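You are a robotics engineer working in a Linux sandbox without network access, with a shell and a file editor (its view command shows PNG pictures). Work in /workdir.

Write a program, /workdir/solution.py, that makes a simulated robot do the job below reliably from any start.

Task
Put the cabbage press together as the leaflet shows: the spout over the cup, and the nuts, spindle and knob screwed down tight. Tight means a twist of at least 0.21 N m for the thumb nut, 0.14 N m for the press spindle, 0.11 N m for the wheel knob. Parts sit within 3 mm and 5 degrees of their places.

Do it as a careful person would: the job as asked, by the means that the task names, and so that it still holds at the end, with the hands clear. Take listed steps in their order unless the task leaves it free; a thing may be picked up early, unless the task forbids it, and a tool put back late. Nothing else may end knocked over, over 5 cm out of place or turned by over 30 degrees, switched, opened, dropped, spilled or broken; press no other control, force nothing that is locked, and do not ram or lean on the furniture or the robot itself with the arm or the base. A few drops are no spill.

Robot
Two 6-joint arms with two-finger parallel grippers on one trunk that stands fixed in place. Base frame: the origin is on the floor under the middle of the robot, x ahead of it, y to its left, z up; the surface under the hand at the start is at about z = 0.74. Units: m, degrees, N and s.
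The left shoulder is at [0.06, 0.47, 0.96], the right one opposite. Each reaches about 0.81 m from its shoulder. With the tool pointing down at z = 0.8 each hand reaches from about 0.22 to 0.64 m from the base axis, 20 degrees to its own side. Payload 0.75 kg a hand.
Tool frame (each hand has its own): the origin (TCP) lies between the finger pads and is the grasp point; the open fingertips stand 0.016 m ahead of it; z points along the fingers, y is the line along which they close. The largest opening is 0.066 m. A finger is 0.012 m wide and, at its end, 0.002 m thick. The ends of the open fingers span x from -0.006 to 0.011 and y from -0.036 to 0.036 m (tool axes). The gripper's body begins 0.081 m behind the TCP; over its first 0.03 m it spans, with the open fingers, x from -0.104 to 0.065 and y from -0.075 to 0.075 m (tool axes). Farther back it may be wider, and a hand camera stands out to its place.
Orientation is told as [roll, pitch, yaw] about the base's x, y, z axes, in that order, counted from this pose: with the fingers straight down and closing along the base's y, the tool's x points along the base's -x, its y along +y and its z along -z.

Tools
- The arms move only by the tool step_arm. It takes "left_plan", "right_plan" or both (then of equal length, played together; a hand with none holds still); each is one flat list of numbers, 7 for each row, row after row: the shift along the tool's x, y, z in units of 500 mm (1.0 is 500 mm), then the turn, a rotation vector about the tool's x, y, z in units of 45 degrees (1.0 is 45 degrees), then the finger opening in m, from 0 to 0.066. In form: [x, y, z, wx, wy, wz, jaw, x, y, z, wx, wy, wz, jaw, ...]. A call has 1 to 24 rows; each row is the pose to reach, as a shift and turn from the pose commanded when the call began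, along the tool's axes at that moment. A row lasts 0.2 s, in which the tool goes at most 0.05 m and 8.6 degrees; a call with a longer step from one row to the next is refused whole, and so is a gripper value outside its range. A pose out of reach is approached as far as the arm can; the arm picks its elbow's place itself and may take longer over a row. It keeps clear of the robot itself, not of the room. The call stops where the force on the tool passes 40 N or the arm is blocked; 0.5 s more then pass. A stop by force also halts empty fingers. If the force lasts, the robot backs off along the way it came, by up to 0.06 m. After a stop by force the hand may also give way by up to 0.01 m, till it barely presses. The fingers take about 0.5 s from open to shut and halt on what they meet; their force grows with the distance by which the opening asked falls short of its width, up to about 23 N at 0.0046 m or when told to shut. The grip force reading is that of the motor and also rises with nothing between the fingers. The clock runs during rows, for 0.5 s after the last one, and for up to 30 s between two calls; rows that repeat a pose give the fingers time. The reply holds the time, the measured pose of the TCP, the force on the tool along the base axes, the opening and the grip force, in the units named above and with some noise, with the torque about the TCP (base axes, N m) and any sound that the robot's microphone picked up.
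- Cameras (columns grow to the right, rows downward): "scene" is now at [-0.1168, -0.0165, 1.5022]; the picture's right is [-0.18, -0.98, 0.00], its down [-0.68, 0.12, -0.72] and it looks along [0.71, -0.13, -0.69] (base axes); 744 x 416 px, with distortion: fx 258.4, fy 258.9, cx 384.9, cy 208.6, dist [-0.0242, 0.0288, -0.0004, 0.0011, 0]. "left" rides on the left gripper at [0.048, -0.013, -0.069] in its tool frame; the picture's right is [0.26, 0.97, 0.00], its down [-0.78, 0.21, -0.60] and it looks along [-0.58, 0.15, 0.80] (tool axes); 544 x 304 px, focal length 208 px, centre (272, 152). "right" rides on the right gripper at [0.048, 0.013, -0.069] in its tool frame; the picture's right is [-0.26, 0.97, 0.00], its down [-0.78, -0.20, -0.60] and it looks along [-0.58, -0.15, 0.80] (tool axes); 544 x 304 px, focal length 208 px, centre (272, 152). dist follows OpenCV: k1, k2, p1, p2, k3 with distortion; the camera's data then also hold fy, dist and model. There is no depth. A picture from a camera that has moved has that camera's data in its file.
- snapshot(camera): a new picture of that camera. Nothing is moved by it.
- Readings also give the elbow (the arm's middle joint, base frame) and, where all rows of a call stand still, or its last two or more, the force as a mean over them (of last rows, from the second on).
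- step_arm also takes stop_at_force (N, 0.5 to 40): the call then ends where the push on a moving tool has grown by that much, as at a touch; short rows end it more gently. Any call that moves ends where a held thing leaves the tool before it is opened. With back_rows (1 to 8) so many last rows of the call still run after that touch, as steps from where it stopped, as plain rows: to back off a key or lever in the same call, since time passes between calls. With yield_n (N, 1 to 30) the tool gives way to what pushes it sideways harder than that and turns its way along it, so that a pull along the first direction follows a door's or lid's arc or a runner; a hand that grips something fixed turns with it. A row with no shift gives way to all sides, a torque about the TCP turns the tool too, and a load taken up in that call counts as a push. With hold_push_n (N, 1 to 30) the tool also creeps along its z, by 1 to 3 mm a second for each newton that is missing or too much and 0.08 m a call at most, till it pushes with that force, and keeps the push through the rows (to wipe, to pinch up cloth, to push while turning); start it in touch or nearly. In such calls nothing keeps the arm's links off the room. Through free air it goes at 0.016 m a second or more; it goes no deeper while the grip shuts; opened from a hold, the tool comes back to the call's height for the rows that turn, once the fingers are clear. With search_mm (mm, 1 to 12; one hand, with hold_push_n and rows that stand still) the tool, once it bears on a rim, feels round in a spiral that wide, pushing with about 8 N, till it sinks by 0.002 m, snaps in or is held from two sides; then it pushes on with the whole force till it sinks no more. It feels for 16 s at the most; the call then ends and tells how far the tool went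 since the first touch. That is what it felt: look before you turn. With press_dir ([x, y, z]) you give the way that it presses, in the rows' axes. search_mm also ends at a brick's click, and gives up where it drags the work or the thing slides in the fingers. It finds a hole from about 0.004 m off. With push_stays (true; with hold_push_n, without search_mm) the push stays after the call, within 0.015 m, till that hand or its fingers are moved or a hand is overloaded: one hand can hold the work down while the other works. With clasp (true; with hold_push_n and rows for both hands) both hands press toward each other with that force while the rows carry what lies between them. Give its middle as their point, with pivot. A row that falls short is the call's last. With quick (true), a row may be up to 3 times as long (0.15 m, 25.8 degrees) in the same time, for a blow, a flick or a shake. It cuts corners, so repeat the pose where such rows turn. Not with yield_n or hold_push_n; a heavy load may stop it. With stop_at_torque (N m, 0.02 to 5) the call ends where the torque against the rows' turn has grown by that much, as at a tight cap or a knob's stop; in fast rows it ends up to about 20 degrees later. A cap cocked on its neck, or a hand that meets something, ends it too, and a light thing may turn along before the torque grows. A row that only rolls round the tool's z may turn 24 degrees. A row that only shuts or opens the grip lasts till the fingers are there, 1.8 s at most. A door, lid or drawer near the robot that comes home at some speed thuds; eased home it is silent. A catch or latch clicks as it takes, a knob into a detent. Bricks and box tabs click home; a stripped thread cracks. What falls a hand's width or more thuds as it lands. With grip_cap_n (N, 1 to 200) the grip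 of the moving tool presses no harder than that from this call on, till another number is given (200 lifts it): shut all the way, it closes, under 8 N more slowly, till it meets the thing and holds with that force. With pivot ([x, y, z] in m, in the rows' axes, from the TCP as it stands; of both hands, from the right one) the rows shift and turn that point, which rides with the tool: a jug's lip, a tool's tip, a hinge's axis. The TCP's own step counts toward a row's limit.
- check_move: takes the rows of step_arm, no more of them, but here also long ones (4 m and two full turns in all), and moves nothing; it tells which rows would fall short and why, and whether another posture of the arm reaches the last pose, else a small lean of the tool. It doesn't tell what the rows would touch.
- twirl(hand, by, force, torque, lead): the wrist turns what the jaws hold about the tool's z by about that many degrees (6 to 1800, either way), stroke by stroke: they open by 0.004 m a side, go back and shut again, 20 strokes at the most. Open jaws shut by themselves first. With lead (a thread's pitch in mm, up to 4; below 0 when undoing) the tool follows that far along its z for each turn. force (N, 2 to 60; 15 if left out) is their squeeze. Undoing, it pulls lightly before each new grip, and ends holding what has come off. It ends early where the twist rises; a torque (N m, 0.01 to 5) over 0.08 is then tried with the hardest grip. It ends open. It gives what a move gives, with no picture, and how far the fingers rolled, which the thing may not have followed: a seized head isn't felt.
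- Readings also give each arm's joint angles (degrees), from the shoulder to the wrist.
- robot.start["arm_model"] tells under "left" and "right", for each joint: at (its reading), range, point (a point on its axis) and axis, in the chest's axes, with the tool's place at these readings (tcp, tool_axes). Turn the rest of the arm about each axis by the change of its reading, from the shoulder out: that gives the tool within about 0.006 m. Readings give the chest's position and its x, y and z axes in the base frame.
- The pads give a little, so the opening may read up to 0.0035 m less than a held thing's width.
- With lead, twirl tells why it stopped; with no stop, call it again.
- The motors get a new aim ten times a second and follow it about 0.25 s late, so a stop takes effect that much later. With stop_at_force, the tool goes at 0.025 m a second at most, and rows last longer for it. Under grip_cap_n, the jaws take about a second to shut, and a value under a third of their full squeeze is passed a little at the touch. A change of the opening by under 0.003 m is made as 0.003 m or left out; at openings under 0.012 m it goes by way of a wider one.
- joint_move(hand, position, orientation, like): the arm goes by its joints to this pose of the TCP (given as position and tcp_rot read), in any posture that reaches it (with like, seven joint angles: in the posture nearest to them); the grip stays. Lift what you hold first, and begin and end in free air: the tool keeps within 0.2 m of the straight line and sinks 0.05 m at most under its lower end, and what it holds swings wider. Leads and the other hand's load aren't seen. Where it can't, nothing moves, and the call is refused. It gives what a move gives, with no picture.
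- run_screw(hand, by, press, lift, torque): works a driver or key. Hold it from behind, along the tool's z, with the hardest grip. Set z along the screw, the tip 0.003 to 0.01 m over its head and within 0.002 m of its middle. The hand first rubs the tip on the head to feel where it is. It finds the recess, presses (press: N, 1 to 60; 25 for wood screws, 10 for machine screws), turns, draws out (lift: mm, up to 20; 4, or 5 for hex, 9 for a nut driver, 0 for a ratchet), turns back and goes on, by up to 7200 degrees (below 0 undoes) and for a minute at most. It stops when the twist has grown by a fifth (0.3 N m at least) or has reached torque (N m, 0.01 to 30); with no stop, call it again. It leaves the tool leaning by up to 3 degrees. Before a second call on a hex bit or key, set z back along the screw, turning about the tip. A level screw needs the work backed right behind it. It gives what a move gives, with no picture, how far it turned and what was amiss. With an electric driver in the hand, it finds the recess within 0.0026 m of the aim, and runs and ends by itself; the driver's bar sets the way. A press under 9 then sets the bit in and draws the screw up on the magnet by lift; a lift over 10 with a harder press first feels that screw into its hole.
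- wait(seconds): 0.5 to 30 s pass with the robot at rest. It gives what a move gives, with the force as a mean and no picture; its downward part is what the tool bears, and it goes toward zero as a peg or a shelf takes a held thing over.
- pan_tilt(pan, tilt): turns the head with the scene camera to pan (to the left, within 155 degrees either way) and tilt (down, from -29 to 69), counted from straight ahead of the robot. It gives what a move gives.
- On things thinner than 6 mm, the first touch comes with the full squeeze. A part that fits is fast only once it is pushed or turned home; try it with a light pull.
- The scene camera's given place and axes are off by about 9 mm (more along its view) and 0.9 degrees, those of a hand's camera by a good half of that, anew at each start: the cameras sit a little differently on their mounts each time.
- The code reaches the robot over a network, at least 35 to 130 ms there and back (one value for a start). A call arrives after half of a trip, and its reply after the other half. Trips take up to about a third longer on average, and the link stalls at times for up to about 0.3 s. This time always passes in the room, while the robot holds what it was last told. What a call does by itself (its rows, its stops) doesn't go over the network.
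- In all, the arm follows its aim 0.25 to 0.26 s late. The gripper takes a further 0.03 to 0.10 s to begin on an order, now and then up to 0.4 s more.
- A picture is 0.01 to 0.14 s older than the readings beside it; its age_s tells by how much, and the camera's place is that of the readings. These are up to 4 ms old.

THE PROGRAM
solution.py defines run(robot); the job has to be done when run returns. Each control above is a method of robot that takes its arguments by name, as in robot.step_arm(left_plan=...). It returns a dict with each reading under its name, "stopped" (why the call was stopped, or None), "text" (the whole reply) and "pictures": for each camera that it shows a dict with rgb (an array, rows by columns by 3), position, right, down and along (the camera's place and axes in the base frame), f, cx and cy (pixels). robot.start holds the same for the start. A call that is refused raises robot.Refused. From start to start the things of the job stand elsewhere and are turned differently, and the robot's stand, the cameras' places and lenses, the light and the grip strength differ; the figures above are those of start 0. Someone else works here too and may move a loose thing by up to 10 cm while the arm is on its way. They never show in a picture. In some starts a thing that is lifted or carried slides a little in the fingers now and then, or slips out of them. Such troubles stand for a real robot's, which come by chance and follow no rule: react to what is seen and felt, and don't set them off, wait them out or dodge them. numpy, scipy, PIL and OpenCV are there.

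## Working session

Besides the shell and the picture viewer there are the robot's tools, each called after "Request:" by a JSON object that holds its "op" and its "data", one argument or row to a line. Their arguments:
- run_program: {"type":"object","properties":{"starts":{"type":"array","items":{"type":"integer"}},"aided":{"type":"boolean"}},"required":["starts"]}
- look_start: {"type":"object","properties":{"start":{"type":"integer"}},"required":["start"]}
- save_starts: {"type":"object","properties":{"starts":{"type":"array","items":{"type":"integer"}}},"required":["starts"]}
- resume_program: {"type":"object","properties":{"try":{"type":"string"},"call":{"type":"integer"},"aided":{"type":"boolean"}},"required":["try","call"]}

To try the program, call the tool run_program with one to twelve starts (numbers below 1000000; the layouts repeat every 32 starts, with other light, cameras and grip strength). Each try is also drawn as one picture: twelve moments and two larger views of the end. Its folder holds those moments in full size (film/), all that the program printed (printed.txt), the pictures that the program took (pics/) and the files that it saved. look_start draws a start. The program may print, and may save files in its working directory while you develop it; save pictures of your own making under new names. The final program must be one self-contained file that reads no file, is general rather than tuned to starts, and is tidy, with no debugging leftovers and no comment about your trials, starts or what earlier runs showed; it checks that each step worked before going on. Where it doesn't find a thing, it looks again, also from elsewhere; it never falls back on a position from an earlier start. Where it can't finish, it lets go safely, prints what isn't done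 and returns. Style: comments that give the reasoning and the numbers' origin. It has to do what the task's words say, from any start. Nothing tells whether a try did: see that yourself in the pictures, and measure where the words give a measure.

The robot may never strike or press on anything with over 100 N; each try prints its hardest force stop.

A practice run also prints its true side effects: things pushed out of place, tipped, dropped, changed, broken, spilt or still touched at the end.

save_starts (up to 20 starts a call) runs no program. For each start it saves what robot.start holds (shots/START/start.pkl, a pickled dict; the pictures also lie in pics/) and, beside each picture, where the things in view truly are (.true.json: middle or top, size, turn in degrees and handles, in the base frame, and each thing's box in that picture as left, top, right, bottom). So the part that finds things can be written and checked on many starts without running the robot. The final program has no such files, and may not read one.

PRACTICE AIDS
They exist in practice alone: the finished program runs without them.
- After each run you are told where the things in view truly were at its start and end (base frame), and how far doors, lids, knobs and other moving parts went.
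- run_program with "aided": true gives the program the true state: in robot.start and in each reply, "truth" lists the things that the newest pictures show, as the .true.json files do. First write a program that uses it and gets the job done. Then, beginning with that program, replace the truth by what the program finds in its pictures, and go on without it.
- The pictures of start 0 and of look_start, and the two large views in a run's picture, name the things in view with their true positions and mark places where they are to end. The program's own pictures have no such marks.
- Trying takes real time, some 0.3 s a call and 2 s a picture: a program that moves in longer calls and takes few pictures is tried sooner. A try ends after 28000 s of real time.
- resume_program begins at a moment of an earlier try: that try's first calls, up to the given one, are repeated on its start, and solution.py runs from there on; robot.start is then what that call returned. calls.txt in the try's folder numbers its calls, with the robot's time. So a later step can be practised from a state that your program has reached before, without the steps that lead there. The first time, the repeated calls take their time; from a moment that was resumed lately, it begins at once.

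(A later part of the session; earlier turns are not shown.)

```bash
cd /workdir; cat src/j_skills.py
```

```text
from i_eyes import *

# ----------------------------------------------------------------------------
# Taking parts up and putting them in their places.
# ----------------------------------------------------------------------------

PRESS = 5 * MM                           # overtravel that makes the soft arm bear on a thing with about 3 N


class Carrying:
    """One part on its way in one hand."""

    def __init__(self, arms, eyes, name, hand):
        self.arms, self.eyes, self.world, self.name, self.hand = arms, eyes, arms.world, name, hand
        self.cameras, self.parent, self.target = [hand], None, None

    def check(self, stopped, doing):
        if stopped:
            raise Trouble(f'{doing} the {self.name}: {stopped}')

    def take(self, move, rise):
        """Grip the part and lift it straight up."""
        arms, world, name, hand = self.arms, self.world, self.name, self.hand
        arms.jaw[hand] = min(move.width + AIR, WIDE)
        arms.travel(hand, backed_off(world.at(name) @ move.grip))
        for distance in (0.02, 0):
            if not self.eyes.look(hand, name):
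                world.lost.add(name)
                raise Trouble(f'the {name} is not where it was')
            arms.settle(hand, backed_off(world.at(name) @ move.grip, distance), across=1.5 * MM, tries=2 if distance else 4)
        self.eyes.look(hand, name)
        arms.grip(hand, 0)
        if abs(world.opening[hand] - move.width + 1 * MM) > 3.5 * MM:
            world.lost.add(name)
            raise Trouble(f'the grip on the {name} is {world.opening[hand] / MM:.0f} mm wide')
        world.attach(name, hand)
        world.loosen(name, world.play(name, (0.7, 2, 0.7), (1, 1.5, 1)))
        self.check(arms.glide(hand, shifted(world.at(hand), rise * EZ)), 'lifting')
        self.eyes.look(hand, name)
        note('   in hand', (step_between(inverse(move.grip), world.poses[name]) / ([MM] * 3 + [DEG] * 3)).round(1))  #dev

    def foot(self):
        return self.world.poses[self.name][:3, 3]

    def goal(self):
        return self.world.at(self.parent) @ self.target

    def miss(self):
        """Where the part's foot is, seen from its goal."""
        return self.world.at(self.name)[:3, 3] - self.goal()[:3, 3]

    def tool_for(self, height):
        return shifted(self.goal(), height * EZ) @ inverse(self.world.poses[self.name])

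    def look(self):
        for camera in self.cameras:
            self.eyes.look_at_press(camera, self.name) if self.parent else self.eyes.look(camera, self.name)
        note('   AT', self.name, (self.miss() / MM).round(1), 'lean', (self.world.at(self.name)[:2, 2] / DEG).round(1)); truth_of(kind_of(self.name))  #dev

    def arrive(self, stop, parent):
        """Carry the part to above the stop's best pose for it."""
        world, goal = self.world, best_goal(stop, self.hand)
        if goal is None:
            raise Trouble(f'the {self.name} lies badly in the hand')
        self.parent, self.target = parent, inverse(world.at(parent)) @ goal
        self.arms.travel(self.hand, self.tool_for(stop.rise))
        world.loosen(self.name, world.play(self.name, (0.3, 0.1, 0.3), (0.7, 0.7, 0.3)))

    def call_watcher(self, height):
        """The other hand's camera comes to see the guide from the side."""
        if len(self.cameras) == 1 and self.eyes.face(OTHER[self.hand], self.goal()[:3, 3] + height * EZ, 0.2, 55 * DEG):
            self.cameras.append(OTHER[self.hand])

    def line_up(self, height):
        """Bring the part over its guide, by what the cameras see."""
        for above, across in ((12 * MM, 2 * MM), (5 * MM, 1 * MM)):
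            self.look()
            if self.miss()[2] > height + above - 4 * MM or above < 6 * MM:
                self.arms.settle(self.hand, self.tool_for(height + above), self.foot(), across, upward=3 * MM)

    def bear_down(self, height, within, guided=False):
        """Lower the part to that height, and wiggle it while it is held up. True if it got there."""
        arms = self.arms
        self.check(arms.dip(self.hand, self.foot(), self.miss()[2] - height + PRESS), 'lowering')
        for radius in (2.5, 4, 6) if guided else (1.2, 2.2, 3.2):
            note('   DOWN', self.name, (self.miss() / MM).round(1), 'wanted', round(height / MM, 1))  #dev
            if self.miss()[2] < height + within:
                break
            self.check(arms.wiggle(self.hand, self.foot(), self.goal()[:3, 3], radius * MM, PRESS + 1 * MM, guided), 'wiggling')
        self.world.loosen(self.name, self.world.play(self.name, (0.5, 0.1, 0.5), (0.5, 1, 0.3)))
        self.look()
        return self.miss()[2] < height + within

    def enter(self, entry):
        """Get the part into the guide that begins that far over its goal."""
        depth = min(entry, 4 * MM)
        for _ in range(4):
            self.line_up(entry)
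            if self.bear_down(entry - depth, 2 * MM) and size(self.miss()[:2]) < (2.5 if depth else 1.5) * MM:
                return
            self.check(self.arms.dip(self.hand, self.foot(), -0.008), 'lifting')
            self.call_watcher(entry)
        raise Trouble(f'the {self.name} does not go in')

    def sink(self):
        """Lower the part along its guide, by stretches short enough that a jam stays gentle."""
        for _ in range(9):
            left = self.miss()[2]
            if left < 10 * MM:
                break
            wanted = max(left - 0.035, 5 * MM)
            self.check(self.arms.glide(self.hand, self.tool_for(wanted), 0.008), 'lowering')
            if self.miss()[2] > wanted + 8 * MM:
                self.bear_down(self.miss()[2] - 4 * MM, 1.5 * MM, guided=True)
        if self.miss()[2] > 2 * MM and not self.bear_down(0, 3 * MM) and self.miss()[2] > 8 * MM:
            raise Trouble(f'the {self.name} does not go all the way down')

    def release(self):
        arms, world, hand = self.arms, self.world, self.hand
        arms.relax(hand)                 # a push that is left would jerk the opening fingers
        world.attach(self.name, None)
        arms.grip(hand, world.opening[hand] + AIR + 1 * MM)
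        world.loosen(self.name, doubt(1, 1.5))
        self.check(arms.glide(hand, backed_off(world.at(hand))), 'leaving')

    def build_in(self, watched):
        """Put the part on its seat in the press."""
        world, name, entry = self.world, self.name, SEATS[self.name].entry * MM
        self.arrive(seat_stop(world, name), 'base')
        if watched:
            self.call_watcher(entry)
        self.enter(entry)
        self.sink()
        self.release()
        if entry > 8 * MM:               # a long guide holds the part on its axis, however it has turned in the fingers
            world.loosen(name, doubt(np.array([3, 3, 1]), 3))
            upright = pose(self.goal()[:3, 3], about(2, yaw_of(world.at(name))))
            world.assume(name, 'base', upright, np.eye(6)[[0, 1, 3, 4]], (1 * MM, 1 * MM, 1 * DEG, 1 * DEG))

    def lay_down(self, stop):
        """Put the part on the table."""
        self.arrive(stop, None)
        self.look()
        self.arms.settle(self.hand, self.tool_for(8 * MM), self.foot(), across=4 * MM, upward=3 * MM, tries=2)
        self.check(self.arms.glide(self.hand, self.tool_for(-PRESS), 0.004), 'lowering')
        self.release()
        self.world.assume(self.name, None, self.goal(), np.eye(6)[2:5], (0.3 * MM, 0.3 * DEG, 0.3 * DEG))
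        self.look()


class Sliding:
    """The press on its way to another place, with a hand on each rod; ways are the hands' poses along it."""

    def __init__(self, arms, eyes, goal, ways):
        self.arms, self.eyes, self.world, self.goal, self.ways = arms, eyes, arms.world, goal, ways
        self.start, self.held = self.world.at('base'), {}        # held: where each hand is, from the foot of its rod

    def take_hold(self):
        arms, world = self.arms, self.world
        for hand in HANDS:
            arms.jaw[hand] = POST_OPENING
            arms.travel(hand, self.ways[hand][0] @ pose(-BACK_OFF * EZ))
            if not self.eyes.look_at_press(hand):
                raise Trouble('the press is not where it was')
        planned, self.start = self.start, world.at('base')
        for hand in HANDS:
            grip = shifted(self.ways[hand][0], post_of(hand, self.start) - post_of(hand, planned))
            arms.settle(hand, grip, across=2.5 * MM, upward=5 * MM, tries=2)
        self.set_jaws(0)
        self.held = {hand: world.at(hand)[:3, 3] - post_of(hand, self.start) for hand in HANDS}

    def set_jaws(self, opening):
        self.arms.jaw = dict.fromkeys(HANDS, opening)
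        self.arms.play({hand: [self.arms.aim[hand]] for hand in HANDS})

    def pull(self):
        """The force for each hand. As read from the arms' bend, the bare base takes 12.5 N a hand, and each part
        0.4 of its weight more. Once the nuts hold all together, the hands also bear some of the weight."""
        built = [kind_of(name) for name in self.world.parts() if self.world.parents[name] == 'base']
        lift = 5 * (built.count('nut') == 2)
        drag = 12.5 + 3.6 * sum(WEIGHT.get(kind, 0) for kind in built) - 0.8 * lift
        return 0.9 * drag * unit((self.goal - self.start)[:3, 3] * [1, 1, 0]) + lift * EZ

    def pose_at(self, hand, share):
        """Where the hand is after that share of the way."""
        way = self.ways[hand]
        post = post_of(hand, nudged(self.start, share * step_between(self.start, self.goal)))
        return pose(post + self.held[hand], nudged(way[0], share * step_between(way[0], way[-1]))[:3, :3])

    def haul(self):
        """Go by stretches of 25 mm at most. What a hand lags behind after one is added to its commands for the next."""
        count, trims = int(np.ceil(size((self.goal - self.start)[:2, 3]) / 0.025)), np.zeros((2, 3))
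        for stretch in range(1, count + 4):
            goals = [self.pose_at(hand, min(stretch / count, 1)) for hand in HANDS]
            stopped = self.arms.haul({hand: shifted(T, trim) for hand, T, trim in zip(HANDS, goals, trims)}, self.pull())
            misses = np.array([(T - self.world.at(hand))[:3, 3] * [1, 1, 0] for hand, T in zip(HANDS, goals)])
            note('   SLID', stretch, count, (misses[:, :2] / MM).round(1).tolist())  #dev
            if stopped or min(self.world.opening.values()) < 3.5 * MM:
                raise Trouble(f'sliding the press: {stopped or "a hand has lost its rod"}')
            if stretch < count:
                misses[:, 1] = misses[:, 1].mean()               # the rods' distance cannot change
                trims += np.clip(0.6 * misses, -0.015, 0.015)
            elif size(misses.mean(0)) > 4 * MM:                  # turning it on the spot would take too much force
                trims += np.clip(1.2 * misses.mean(0), -0.012, 0.012)
            else:
                break

    def let_go(self):
        arms, world = self.arms, self.world
        arms.relax(*HANDS)
        left, right = (world.at(hand)[:3, 3] - self.held[hand] for hand in HANDS)
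        now = standing(*(left + right)[:2] / 2, np.arctan2(*(left - right)[1::-1]) - np.pi / 2)
        world.loosen('base', doubt(np.array([5, 5, 0]), np.array([0, 0, 2.5])), step_between(self.start, now) * [1, 1, 0, 0, 0, 1])
        self.set_jaws(POST_OPENING)
        for hand in HANDS:
            arms.glide(hand, world.at(hand) @ pose(-BACK_OFF * EZ))

    def run(self):
        self.take_hold()
        try:
            if min(self.world.opening.values()) < 3.5 * MM:
                raise Trouble('a hand has missed its rod')
            self.haul()
        finally:
            self.let_go()
        if not [name for hand in HANDS for name in self.eyes.look_at_press(hand)]:
            raise Trouble('the press is not where the hands left it')
```

```bash
cd /workdir; cat src/d_shapes.py src/e_world.py
```

```text
from b_chain import *
from c_pictures import *

# ----------------------------------------------------------------------------
# Shapes, in mm, as measured in close-up pictures. A part's origin is the middle of its
# foot, with z up as it sits in the press.
# ----------------------------------------------------------------------------

ROD_Y, RING_X = 85, -78                  # from the pedestal's axis, with x away from the robot
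ALONG_X = about(1, np.pi / 2)
SHAPES = dict(
    base=[Block('green', (-111.5, 59.3), (-104.4, 104.4), (3, 12.4)),
          Round('green', 45.3, 12.4, 45.6, top=40),
          Round('steel', 27.3, 12.4, 17.9, 'ti', bore=24.1, at=(RING_X, 0)),
          *[Round('steel', 3.6, 12.4, 152, 's', at=(0, y)) for y in (-ROD_Y, ROD_Y)],
          *[Round('steel', 3.3, 152, 167, 'ts', at=(0, y)) for y in (-ROD_Y, ROD_Y)]],
    cup=[Round('white', 22.5, 0.5, 26, 'tisu', bore=20.1, top=23.7), Round('white', 20.1, 0, 3, '')],
    pan=[Round('steel', 60, 3, 30, 'tis', bore=57.4), Round('steel', 57.4, 0, 8, ''),
         Round('steel', 42.4, 8, 13.3, 't'), Round('steel', 4, 60, 79, 'ts', at=(0, 0, 8), axes=ALONG_X)],
    basket=[Round('wood', 48.3, 1, 62, 'tijs', bore=43.6)],
    plunger=[Round('wood', 42.1, 1, 8.7), Round('steel', 10.3, 8.7, 65, 'ts')],
    sleeve=[Round('steel', 9.9, 0, 121, 'tbis', bore=4.6)],
    beam=[Block('green', (-103, 103), (-15.9, 15.9), (0.5, 16)),
          *[Round('hole', r, 15.9, 16.05, 't', at=(x, 0)) for x, r in ((-ROD_Y, 3.9), (0, 6.3), (ROD_Y, 3.9))]],
    nut=[Round('brass', 14.6, 4.9, 15, 'tbsi', bore=4.5), Round('brass', 9, 0, 4.9, 'ujs', bore=4.5)],
    spindle=[Round('steel', 6.6, 0.5, 40, 'bs'), Round('brass', 13.6, 40, 55), Round('steel', 3.4, 55, 81.5, 'ts')],
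    wheel=[Round('red', 45.8, 2.6, 10.1, 'tbijs', bore=37.8), Round('red', 11.9, 0, 14, 'ti', bore=4.2),
           *[Round('red', 3.2, 12, 38, 's', at=(0, 0, 6.5), axes=about(2, a * DEG) @ ALONG_X) for a in (0, 120, 240)]],
    knob=[Round('black', 12.6, 0.5, 17.9), Round('black', 12.6, 17.9, 23, 'ts', top=7.9)],
    board=[Block('wood', (-84.7, 84.7), (-29.6, 29.6), (0, 11.3)), Round('wood', 14, 11.3, 36, 'ti', bore=7.1, at=(55, 0))],
    leaflet=[Block('paper', (0, 1), (-210, 210), (0, 305), axes=about(1, 30 * DEG))])


DETAIL = dict(board=1, pan=3, wheel=2, beam=1)       # from this solid on, a shape tells what its outline cannot: socket, spout, spokes, holes
BY_WALL = ('pan', 'basket', 'wheel')       # too wide for the fingers, so held by the wall or rim
ON_SIDE = dict(spindle=83, sleeve=90, nut=90, knob=90, cup=87)           # the lean in degrees at which these can lie
SQUAT = ('nut', 'knob', 'cup')           # these may also come to rest upside down


def kind_of(name):
    return name.split()[0]


def finger(side):
    """One finger of the shut gripper: its tapered end, whose edges show well, and its root."""
    def level(x0, x1, inner, outer, z):
        return (x0, x1, *sorted((side * inner, side * outer)), z)
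    return [Wedge('finger', level(-15.4, 16.6, 3.8, 19.9, -25), level(-1.35, 8.95, 0, 0.1, 15.5)),
            Wedge('finger', level(-27, 35, 6, 25, -58), level(-16, 19, 3.8, 21, -25), edges=False),
            Wedge('finger', level(-22, 28, 6, 26, -81), level(-27, 35, 6, 25, -58), edges=False)]


FINGERS = {side: finger(side) for side in (1, -1)}
RAIL = Block('black', (-25, 25), (-75, 75), (-102, -81), '')
MOTOR = Block('black', (-28, 28), (-32, 32), (-165, -102), '')
CAMERA = Block('black', (25, 65), (-28, 28), (-98, -66), '')
BRACKET = Block('black', (-104, -25), (-24, 24), (-150, -81), '')
WRIST, LOWER_ARM, UPPER = Round('black', 38, -30, 60, ''), Round('black', 38, -300, 0, ''), Round('black', 45, 0, 300, '')
PLATFORM = Block('black', (-300, 175), (-700, 700), (740, 835), '')      # what the arms stand on, from the table's height up


def finger_balls():
    """Balls that fill the +y finger, with its pad; a row is x, y, z and radius."""
    zs = (-75, -58, -40, -25, -14, -5, 2, 7, 11, 14.5)
    low, high = np.interp(zs, (-58, -25, 0, 16), (-27, -16, -7, -6)), np.interp(zs, (-58, -25, 16), (35, 19, 9.5))
    inner, outer = np.interp(zs, (-58, -25, -5), (6, 3.8, 0)), np.interp(zs, (-58, -25, 16), (26, 20.5, 2))
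    return np.array([(x, (a + b) / 2, z, (b - a) / 2) for z, x0, x1, a, b in zip(zs, low, high, inner, outer)
                     for x in np.linspace(x0 + (b - a) / 2, x1 - (b - a) / 2, 4)]) * MM


def block_balls(block, radius):
    grid = [np.linspace(a + 0.7 * radius, b - 0.7 * radius, max(round((b - a) / (1.5 * radius)), 1))
            for a, b in zip(block.low, block.high)]
    return np.array([(x, y, z, radius) for x in grid[0] for y in grid[1] for z in grid[2]])


def skin_balls(kind, pitch=11 * MM):
    """Balls that cover a part's surface."""
    grid = np.stack(np.meshgrid(*[np.arange(-20, 26) * pitch] * 3), -1).reshape(-1, 3)
    off = np.min([solid.distance(carry(inverse(solid.frame), grid)) for solid in SHAPES[kind]], 0)
    near = np.abs(off) < 0.5 * pitch
    return np.c_[grid[near], np.maximum(1 * MM - off[near], 0)]


FINGER_BALLS = finger_balls()
BODY_BALLS = np.vstack([block_balls(RAIL, 17 * MM), block_balls(MOTOR, 24 * MM),
                        block_balls(CAMERA, 16 * MM), block_balls(BRACKET, 19 * MM)])
SKIN = {kind: skin_balls(kind) for kind in SHAPES}
# The middle and radius of a ball round each part.
MIDDLE = {kind: (balls[:, :3].min(0) + balls[:, :3].max(0)) / 2 for kind, balls in SKIN.items()}
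BOUND = {kind: np.linalg.norm(balls[:, :3] - MIDDLE[kind], axis=1).max() + 8 * MM for kind, balls in SKIN.items()}


def middle_of(name, T):
    return carry(T, MIDDLE[kind_of(name)])


def lying(kind, lean, yaw=0):
    """The pose of a round part that rests on the table at that lean and yaw, in degrees, with its middle over the origin."""
    axes = about(2, yaw * DEG) @ about(1, lean * DEG)
    lowest = min(z * axes[2, 2] - r * abs(axes[2, 0]) for s in SHAPES[kind] for z, r in ((s.z0, s.r0), (s.z1, s.r1)))
    return pose((TABLE - lowest) * EZ - axes @ MIDDLE[kind] * [1, 1, 0], axes)


def end_for_end(T, height):
    """A part's pose turned over about the point of its axis at that height."""
    return T @ pose(2 * height * EZ, about(0, np.pi))
from d_shapes import *

# ----------------------------------------------------------------------------
# What is known: one Kalman filter over the arms' errors, the cameras' mounts and the parts.
# ----------------------------------------------------------------------------

# The tool lies some mm and some degrees off its reading; nearly all of that is a fixed
# offset of each joint. The rest, the slop, changes over about a hand's breadth of travel.
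SLOP, SLOP_TRAVEL = doubt(0.6, 0.2), 0.15
MODEL_ERROR = doubt(0.15, 0.25)          # no picture places a part better than its shape is known
Guess = namedtuple('Guess', 'cov step', defaults=[np.zeros((6, 6)), np.zeros(6)])        # of how a part has moved unseen


class World:
    """A tree of frames. Each has a pose in its parent's frame and six rows of the covariance."""

    def __init__(self, start):
        self.poses, self.parents, self.rows, self.cov = {}, {}, {}, np.zeros((0, 0))
        self.joints, self.offsets, self.slop, self.opening = {}, {}, {}, {}
        self.lost, self.random = set(), np.random.default_rng(0)       # lost: parts whose place is not known
        self.rivals = {}                 # other ways in which a part may lie: (pose in its frame, by how many edges that fits better)
        for hand in HANDS:
            tool = read_pose(start, hand)
            self.joints[hand], self.offsets[hand], self.slop[hand] = joints_for(hand, tool)[0], np.zeros(6), np.zeros(6)
            back = np.linalg.inv(jacobian(hand, np.array([0, 20, 70, 0, 90, 0]) * DEG))
            self.reserve(hand + ' offsets', back @ doubt(4, 3) @ back.T + np.eye(6) * (0.4 * DEG) ** 2)
            self.reserve(hand, SLOP)
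            self.add(hand + ' camera', inverse(tool) @ Picture(start['pictures'][hand]).told, doubt(4.5, 0.5), hand)
        self.update(start)

    def reserve(self, name, cov):
        if name not in self.rows:
            self.rows[name] = slice(len(self.cov), len(self.cov) + 6)
            self.cov = np.pad(self.cov, (0, 6))
        rows = self.rows[name]
        self.cov[rows], self.cov[:, rows] = 0, 0
        self.cov[rows, rows] = cov

    def add(self, name, T, cov, parent=None):
        self.reserve(name, cov)
        self.poses[name], self.parents[name], self.rivals[name] = T, parent, []

    def forget(self, name):
        self.poses.pop(name, None)
        self.lost.discard(name)

    def swap(self, one, other):
        for table in (self.poses, self.parents, self.rows, self.rivals):
            table[one], table[other] = table[other], table[one]

    def update(self, reading):
        """Follow the arms' readings."""
        for hand in HANDS:
            tool, rows = read_pose(reading, hand), self.rows[hand]
            step = step_between(tool_at(hand, self.joints[hand]), tool)
            kept = np.exp(-(size(step[:3]) + 0.1 * size(step[3:])) / SLOP_TRAVEL)
            self.slop[hand] *= kept
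            self.cov[rows] *= kept
            self.cov[:, rows] *= kept
            self.cov[rows, rows] += (1 - kept ** 2) * SLOP
            self.joints[hand], self.opening[hand] = joints_for(hand, tool)[0], reading[hand + '_gripper_width']

    def posture(self, hand):
        return self.joints[hand] + self.offsets[hand]

    def at(self, name):
        """The best guess of a frame's true pose."""
        if name in HANDS:
            return nudged(tool_at(name, self.posture(name)), self.slop[name])
        return np.eye(4) if name is None else self.at(self.parents[name]) @ self.poses[name]

    def leverage(self, name):
        """How a frame is nudged by each of the filter's unknowns."""
        J = np.zeros((6, len(self.cov)))
        if name in HANDS:
            J[:, self.rows[name + ' offsets']], J[:, self.rows[name]] = jacobian(name, self.posture(name)), np.eye(6)
        elif name is not None:
            above = self.at(self.parents[name])
            J = passed_on(above, self.at(name)) @ self.leverage(self.parents[name])
            J[:, self.rows[name]] += both(above[:3, :3])
        return J

    def relative(self, name, other):
        """The same, as seen from another frame."""
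        return self.leverage(name) - passed_on(self.at(other), self.at(name)) @ self.leverage(other)

    def spread(self, name, other=None):
        J = self.relative(name, other)
        return J @ self.cov @ J.T

    def attach(self, name, parent):
        """From now on the part rides with that parent."""
        change = np.eye(len(self.cov))
        change[self.rows[name]] = both(self.at(parent)[:3, :3].T) @ self.relative(name, parent)
        self.cov = change @ self.cov @ change.T
        self.poses[name], self.parents[name], self.rivals[name] = inverse(self.at(parent)) @ self.at(name), parent, []

    def drop(self, name):
        self.attach(name, None)
        self.lost.add(name)

    def loosen(self, name, cov, step=np.zeros(6)):
        """The part has moved by about that step; both are in the base frame's axes."""
        inner = both(self.at(self.parents[name])[:3, :3].T)
        self.cov[self.rows[name], self.rows[name]] += inner @ cov @ inner.T
        self.poses[name] = nudged(self.poses[name], inner @ step)

    def recast(self, name, T):
        """Take a loose part to lie at pose T instead; its rivals stay where they are."""
        before = self.at(name)
        self.loosen(name, doubt(1.5, 2), step_between(before, T))
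        self.rivals[name] = [(inverse(T) @ before @ S, lead) for S, lead in self.rivals[name]]

    def suspect(self, name):
        """A part that has fallen or may have rolled looks much the same in other poses: note them as its rivals."""
        T, kind, ways = self.at(name), kind_of(name), []
        if kind == 'spindle' and lean_of(T) > 20 * DEG:
            ways = [end_for_end(T, (SHAPES[kind][1].z0 + SHAPES[kind][1].z1) / 2)]       # about its collar
        elif kind in SQUAT:
            shift = middle_of(name, T) - middle_of(name, lying(kind, lean_of(T) / DEG))
            ways = [lying(kind, 0), lying(kind, 180)] + [lying(kind, ON_SIDE[kind], yaw) for yaw in range(0, 360, 30)]
            ways = [shifted(way, shift) for way in ways if way[:3, 2] @ T[:3, 2] < np.cos(20 * DEG)]
        self.rivals[name] = [(inverse(T) @ way, 0.0) for way in ways]

    def absorb(self, J, weight, pull):
        """Take in a measurement of J @ unknowns, given by its weight matrix and weighted value."""
        gain = self.cov @ J.T @ np.linalg.inv(np.eye(len(J)) + weight @ J @ self.cov @ J.T)
        change = gain @ pull
        self.cov -= gain @ weight @ J @ self.cov
        self.cov = (self.cov + self.cov.T) / 2
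        for hand in HANDS:
            self.offsets[hand] += change[self.rows[hand + ' offsets']]
            self.slop[hand] += change[self.rows[hand]]
        for name, T in self.poses.items():
            self.poses[name] = nudged(T, change[self.rows[name]])

    def assume(self, name, other, T, ways, deviations):
        """Contact tells that the part lies at pose T, seen from other, along the given nudges."""
        ways, weight = np.atleast_2d(ways), np.diag(np.asarray(deviations, float) ** -2)
        self.absorb(ways @ self.relative(name, other), weight, weight @ ways @ step_between(self.at(name), T))

    def play(self, name, shift, tilt):
        """The covariance of a held part's slide in the fingers; the deviations are in the tool's axes."""
        pads = self.at(self.parents[name]) @ pose(0.008 * EZ)
        M = passed_on(pads, self.at(name)) @ both(pads[:3, :3])
        return M @ doubt(np.array(shift), np.array(tilt)) @ M.T

    def guesses(self, name):
        """How a part may have moved unseen: a held one slides down or swings, a standing one is pushed or rolls."""
        if self.parents[name] in HANDS:
            swing = 6 if kind_of(name) in BY_WALL else 0.5
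            cov = self.play(name, (3, 0.5, 3), (swing, 6, swing / 2)) + doubt(3 * EZ, 0)
            return [Guess(cov, -drop * MM * np.eye(6)[2]) for drop in (0, 12, 24)]
        askew = lean_of(self.at(name)) > 3 * DEG
        return [Guess(doubt(np.array([5, 5, 2 if askew else 0.3]), np.array([4, 4, 6] if askew else [0.2, 0.2, 4])))]

    def parts(self):
        return [name for name in self.poses if kind_of(name) in SHAPES and not {name, self.parents[name]} & self.lost]

    def held(self, hand):
        return next((name for name in self.parts() if self.parents[name] == hand), None)

    def solids(self, name, T=None):
        """(solid, pose) pairs of a part, or of a hand's fingers."""
        T = self.at(name) if T is None else T
        if name in HANDS:
            return [(solid, T @ pose(side * EY * self.opening[name] / 2)) for side in FINGERS for solid in FINGERS[side]]
        return [(solid, T @ solid.frame) for solid in SHAPES[kind_of(name)]]

    def scenery(self, eye, name):
        """All else that may hide a thing or lie behind it."""
        pairs = [pair for other in [*self.parts(), *HANDS] if other != name for pair in self.solids(other)]
        for hand in HANDS:
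            if self.parents[eye] != hand:
                upper, _, rolled, bent, tool = links(hand, self.posture(hand))
                pairs += [(UPPER, upper @ pose(axes=about(1, np.arctan2(*UPPER_ARM[::2])))), (LOWER_ARM, rolled),
                          (WRIST, bent), *[(block, tool) for block in (RAIL, MOTOR, CAMERA, BRACKET)]]
        return pairs + [(PLATFORM, np.eye(4))]
```

```bash
cd /workdir; cat src/g2_plans.py src/g_room.py
```

```text
from g_room import *

# ----------------------------------------------------------------------------
# Choosing grips, and places to look from.
# ----------------------------------------------------------------------------

WIDE = 0.066
LIFT = 0.04                              # a part is raised this far before it is carried; the board's pegs are shorter
BACK_OFF = 0.04                          # the hand waits this far before a grip, and leaves as far after it
# Where a part is gripped, in mm: the width between the pads, that spot's distance from the part's axis,
# its height, and how far before the TCP it lies (the tips reach to 16); then the price of that hold,
# and by how many degrees the pads are out of square with the axis.
Hold = namedtuple('Hold', 'width radius height ahead price skew', defaults=[0, 0])
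HOLDS = dict(cup=[Hold(47, 0, 18, 8)], pan=[Hold(2.6, 58.7, 23.5, 6)], basket=[Hold(4.7, 46, 50, 2)],
             plunger=[Hold(20.6, 0, 54, 5)], sleeve=[Hold(19.8, 0, 104, 4), Hold(19.8, 0, 85, 4, 0.3)],
             beam=[Hold(31.8, 0, 9, 10)], nut=[Hold(29, 0, 10, 9)], knob=[Hold(25.2, 0, 11, 8)],
             wheel=[Hold(8, 41.8, 7, 11.5)], spindle=[Hold(27.5, 0, 47.5, 8), Hold(6.8, 0, 67, 9, 1.0)])
# Makeshift holds, to get a lying part out of a bad place.
MAKESHIFT = 4.0
RESCUES = dict(sleeve=[Hold(19.8, 0, 60, 10, MAKESHIFT)],
               spindle=[Hold(27.5, 0, 47.5, 8, MAKESHIFT), Hold(27.5, 0, 47.5, 12, MAKESHIFT + 0.5),
                        *[Hold(13.2, 0, height, 11, MAKESHIFT + 0.5) for height in (12, 26)], Hold(6.8, 0, 73, 11, MAKESHIFT + 1.5),
                        *[Hold(29.3, 0, 47.5, 9, MAKESHIFT + abs(skew) / 12, skew) for skew in (-30, -15, 15, 30)]])
AIR = 14 * MM                            # the fingers open this much wider than the part


class Grips:
    """All ways to grip one kind of part: tool poses in the part's frame, with widths and prices."""

    def __init__(self, kind):
        self.poses, self.widths, self.prices = np.zeros((0, 4, 4)), np.zeros(0), np.zeros(0)
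        headings = np.arange(0, 360, 180 if kind == 'beam' else 15)
        if kind in BY_WALL:
            self.add(HOLDS[kind], headings, np.arange(-50, 51, 10), (1, -1))
        else:
            self.add(HOLDS[kind], headings, np.arange(-110, 111, 10))
        if kind in RESCUES:              # a lying part has its y axis level
            self.add(RESCUES[kind], np.array([-12, 0, 12, 168, 180, 192]), np.r_[-150:-29:5, 30:151:5])

    def add(self, holds, headings, tilts, sides=(0,)):
        heading, tilt, which, side = (a.ravel() for a in np.meshgrid(headings * DEG, tilts * DEG, range(len(holds)), sides))
        width, radius, height, ahead, price, skew = np.array(holds)[which].T
        axes = about(2, heading) @ about(0, skew * DEG) @ aimed(0 * heading, tilt)
        spot = (side * radius)[:, None] * axes[..., 1] + np.outer(height, EZ)
        self.poses = np.vstack([self.poses, pose((spot - ahead[:, None] * axes[..., 2]) * MM, axes)])
        self.widths = np.r_[self.widths, width * MM]
        self.prices = np.r_[self.prices, price + np.abs(side) * (tilt / (30 * DEG)) ** 2]       # a tilt at a wall lets the part swing


GRIPS = {kind: Grips(kind) for kind in HOLDS}


def backed_off(T, distance=BACK_OFF):
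    """The tool drawn back from a grip, half along the fingers and half upward."""
    return shifted(T, distance * unit(EZ - T[..., :3, 2]))


def strain(hand, *poses, margin=4 * MM):
    """How awkward the worst of these poses is; infinite where one is not within reach by that margin."""
    worst = 0
    for T in poses:
        q, spare = joints_for(hand, T)
        tilt = np.arccos(np.clip(-T[..., 2, 2], -1, 1))
        cost = ((tilt / (50 * DEG)) ** 2 + 3 * np.exp(-np.maximum(spare, 0) / 0.008) + 0.3 * (q[..., 3] / (60 * DEG)) ** 2
                + 0.15 * (q[..., 5] / np.pi) ** 2 + 0.5 * np.exp((JOINT_LOW[4] - q[..., 4]) / (10 * DEG)))
        worst = np.maximum(worst, np.where(spare > margin, cost, np.inf))
    return worst


class Stop:
    """One end of a move: the poses in which a part may be taken up or set down there, all alike but for
    place and yaw, each with a price; how far straight up the part goes from there; and the other parts' poses."""

    def __init__(self, world, name, poses, rise=LIFT, prices=0.0, others=None):
        self.world, self.name, self.rise, self.known = world, name, rise, {}
        self.others = others or standing_parts(world, name)
        self.poses = np.reshape(poses, (-1, 4, 4))
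        self.prices = np.zeros(len(self.poses)) + prices

    def strains(self, hand, grips, margin=4 * MM):
        """For each of the part's poses and each grip."""
        balls = moved(self.poses[0] @ grips, np.vstack([BODY_BALLS, finger_cloud(GRIPS[kind_of(self.name)].widths.min())]))
        free = (balls[..., 2] - balls[..., 3]).min(-1) > TABLE
        cost, T = np.full((len(self.poses), len(grips)), np.inf), self.poses[:, None] @ grips[free]
        cost[:, free] = strain(hand, T, backed_off(T), shifted(T, self.rise * EZ), margin=margin) + self.prices[:, None]
        return cost

    def crowding(self, hand, k, grip, width):
        """How tight it is for the hand there; infinite where it would touch something."""
        T = self.poses[k] @ grip
        key = hand, (np.round(T, 4) + 0.0).tobytes()
            way = np.array([T, backed_off(T, 0.3 * BACK_OFF), backed_off(T)])
            gap = -np.inf
            if Room(self.world, hand, {self.name: self.poses[k]}).around(way, width + AIR) > 0:
                room = Room(self.world, hand, self.others, floor=False)
                gap = min(room.around(way, width + AIR), room.around(shifted(T, np.outer((0.5, 1), self.rise * EZ)), width))
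            # The balls are a little larger than the hand, so in need it may graze another part.
            self.known[key] = 2 * np.exp(-gap / (4 * MM)) + 2 * MAKESHIFT * (gap < 0.5 * MM) if gap > -1 * MM else np.inf


Move = namedtuple('Move', 'cost hand grip width goal')


def best_move(source, target):
    """The best hand and grip to bring a part from one stop to the other, or None.

    Crowding is slow to work out, so it is added only to the option that is the cheapest so far.
    """
    grips, options, rows = GRIPS[kind_of(source.name)], [], []
    for hand in HANDS:
        first = source.strains(hand, grips.poses)[0] + grips.prices
        usable = np.argsort(first)[:np.isfinite(first).sum()]
        if len(usable) * len(target.poses) > 1e5:            # too many to try: only the best grips that have room
            roomy = (j for j in usable if np.isfinite(source.crowding(hand, 0, grips.poses[j], grips.widths[j])))
            usable = np.fromiter(islice(roomy, int(1e5 / len(target.poses))), int)
        options += [(hand, grips.poses[j], grips.widths[j]) for j in usable]
        rows.append((first[usable] + target.strains(hand, grips.poses[usable])).T)
    total, checked = np.vstack(rows), set()
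    while np.isfinite(total.min(initial=np.inf)):
        j, k = np.unravel_index(total.argmin(), total.shape)
        hand, grip, width = options[j]
        if j not in checked:
            total[j] += source.crowding(hand, 0, grip, width)
            checked.add(j)
        elif (j, k) not in checked:
            total[j, k] += target.crowding(hand, k, grip, width) - 0.15          # near the best will do
            checked.add((j, k))
        else:
            return Move(total[j, k], hand, grip, width, target.poses[k])
    return None


def best_goal(target, hand):
    """The best of a stop's poses for the part as it now lies in the hand, or None."""
    grip = inverse(target.world.poses[target.name])
    cost = target.strains(hand, grip[None], margin=1 * MM)[:, 0]
    for k in np.argsort(cost)[:min(np.isfinite(cost).sum(), 40)]:
        cost[k] += min(target.crowding(hand, k, grip, target.world.opening[hand]), 3)
        if cost.argmin() == k:
            break
    return target.poses[cost.argmin()] if np.isfinite(cost.min()) else None


def viewpoints(world, hand, point, far, slant, heading=None):
    """Tool poses that show a point from about that far and that slant off the vertical, best first."""
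    turns = np.meshgrid(heading_to(hand, point) + np.arange(-80, 81, 20) * DEG, np.arange(-40, 61, 10) * DEG,
                        np.array([0, -50, 50, -100, 100, -150, 150]) * DEG, far * np.array([0.85, 1, 1.2, 1.5, 1.9]))
    around, tilt, roll, distance = (a.ravel() for a in turns)
    axes, camera = aimed(around, tilt, roll), world.poses[hand + ' camera']
    sight = axes @ camera[:3, :3] @ unit(np.array([0, -0.38, 1]))        # above the fingers in the picture
    T = pose(point - distance[:, None] * sight - axes @ camera[:3, 3], axes)
    q = joints_for(hand, T)[0]
    cost = (0.5 * strain(hand, T) + ((np.arccos(-sight[:, 2]) - slant) / (20 * DEG)) ** 2 + 6 * np.log(distance / far) ** 2
            + 0.2 * np.abs(q - world.posture(hand)).max(1))
    if heading is not None:
        cost += (wrap(np.arctan2(sight[:, 1], sight[:, 0]) - heading) / (35 * DEG)) ** 2
    return T[np.argsort(cost)[:np.isfinite(cost).sum()]]
from f_sight import *

# ----------------------------------------------------------------------------
# Room to move: the arms and what they carry are clouds of balls, the rest are solids.
# ----------------------------------------------------------------------------


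def moved(T, balls):
    """Balls carried by one pose or by many."""
    centres = balls[:, :3] @ np.swapaxes(T[..., :3, :3], -1, -2) + T[..., None, :3, 3]
    return np.concatenate([centres, np.broadcast_to(balls[:, 3:], centres.shape[:-1] + (1,))], -1)


def finger_cloud(opening):
    one = FINGER_BALLS + [0, opening / 2, 0, 0]
    return np.vstack([one, one * [1, -1, 1, 1]])


def arm_cloud(hand, q, opening, load=None):
    """The balls of an arm in one posture or many; load is more balls, in the tool's frame."""
    _, _, rolled, bent, tool = links(hand, q)
    forearm = np.array([(0, 0, -z, 0.045) for z in np.arange(0, 0.31, 0.05)])
    in_tool = [finger_cloud(opening), BODY_BALLS] + ([] if load is None else [load])
    return np.concatenate([moved(tool, np.vstack(in_tool)), moved(rolled, forearm),
                           moved(bent, np.array([(0, 0, 0.04, 0.042)]))], -2)


def standing_parts(world, *but):
    return {name: world.at(name) for name in world.parts() if world.parents[name] not in HANDS and name not in but}


class Room:
    """The things that one arm has to keep clear of: parts by name and pose, the other arm's balls, and the table."""

    GUARD = 0.014                        # the robot refuses to come this near to its own body
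    FAR = 0.04                           # gaps wider than this are all the same

    def __init__(self, world, hand=None, parts=None, other=None, floor=True):
        self.parts = standing_parts(world) if parts is None else parts
        # While a part is lost, the arms stay higher than the tallest loose one, a sleeve on its peg.
        self.hand, self.other, self.floor = hand, other, floor and TABLE + (0.125 if world and world.lost else 0)

    def gaps(self, balls):
        """The free space round each cloud of balls (... x balls x 4)."""
        flat = balls.reshape(-1, 4)
        points, gap = flat[:, :3], np.full(len(flat), self.FAR)
        if self.floor:
            gap = np.minimum(gap, np.minimum(points[:, 2] - self.floor, PLATFORM.distance(points) - self.GUARD) - flat[:, 3])
        for name, T in self.parts.items():
            kind = kind_of(name)
            near = np.flatnonzero(np.linalg.norm(points - carry(T, MIDDLE[kind]), axis=1) < BOUND[kind] + flat[:, 3] + self.FAR)
            if len(near):
                local = carry(inverse(T), points[near])
                off = np.min([solid.distance(carry(inverse(solid.frame), local)) for solid in SHAPES[kind]], 0)
                gap[near] = np.minimum(gap[near], off - flat[near, 3])
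        if self.other is not None:
            apart = cKDTree(self.other[:, :3]).query(points, 6, distance_upper_bound=0.14)
            radii = np.r_[self.other[:, 3], 0][apart[1]]
            gap = np.minimum(gap, (apart[0] - radii).min(1) - flat[:, 3])
        return gap.reshape(balls.shape[:-1]).min(-1)

    def around(self, T, opening, load=None):
        """The least free space round the arm at some tool poses."""
        return float(np.min(self.gaps(arm_cloud(self.hand, joints_for(self.hand, T)[0], opening, load))))
```

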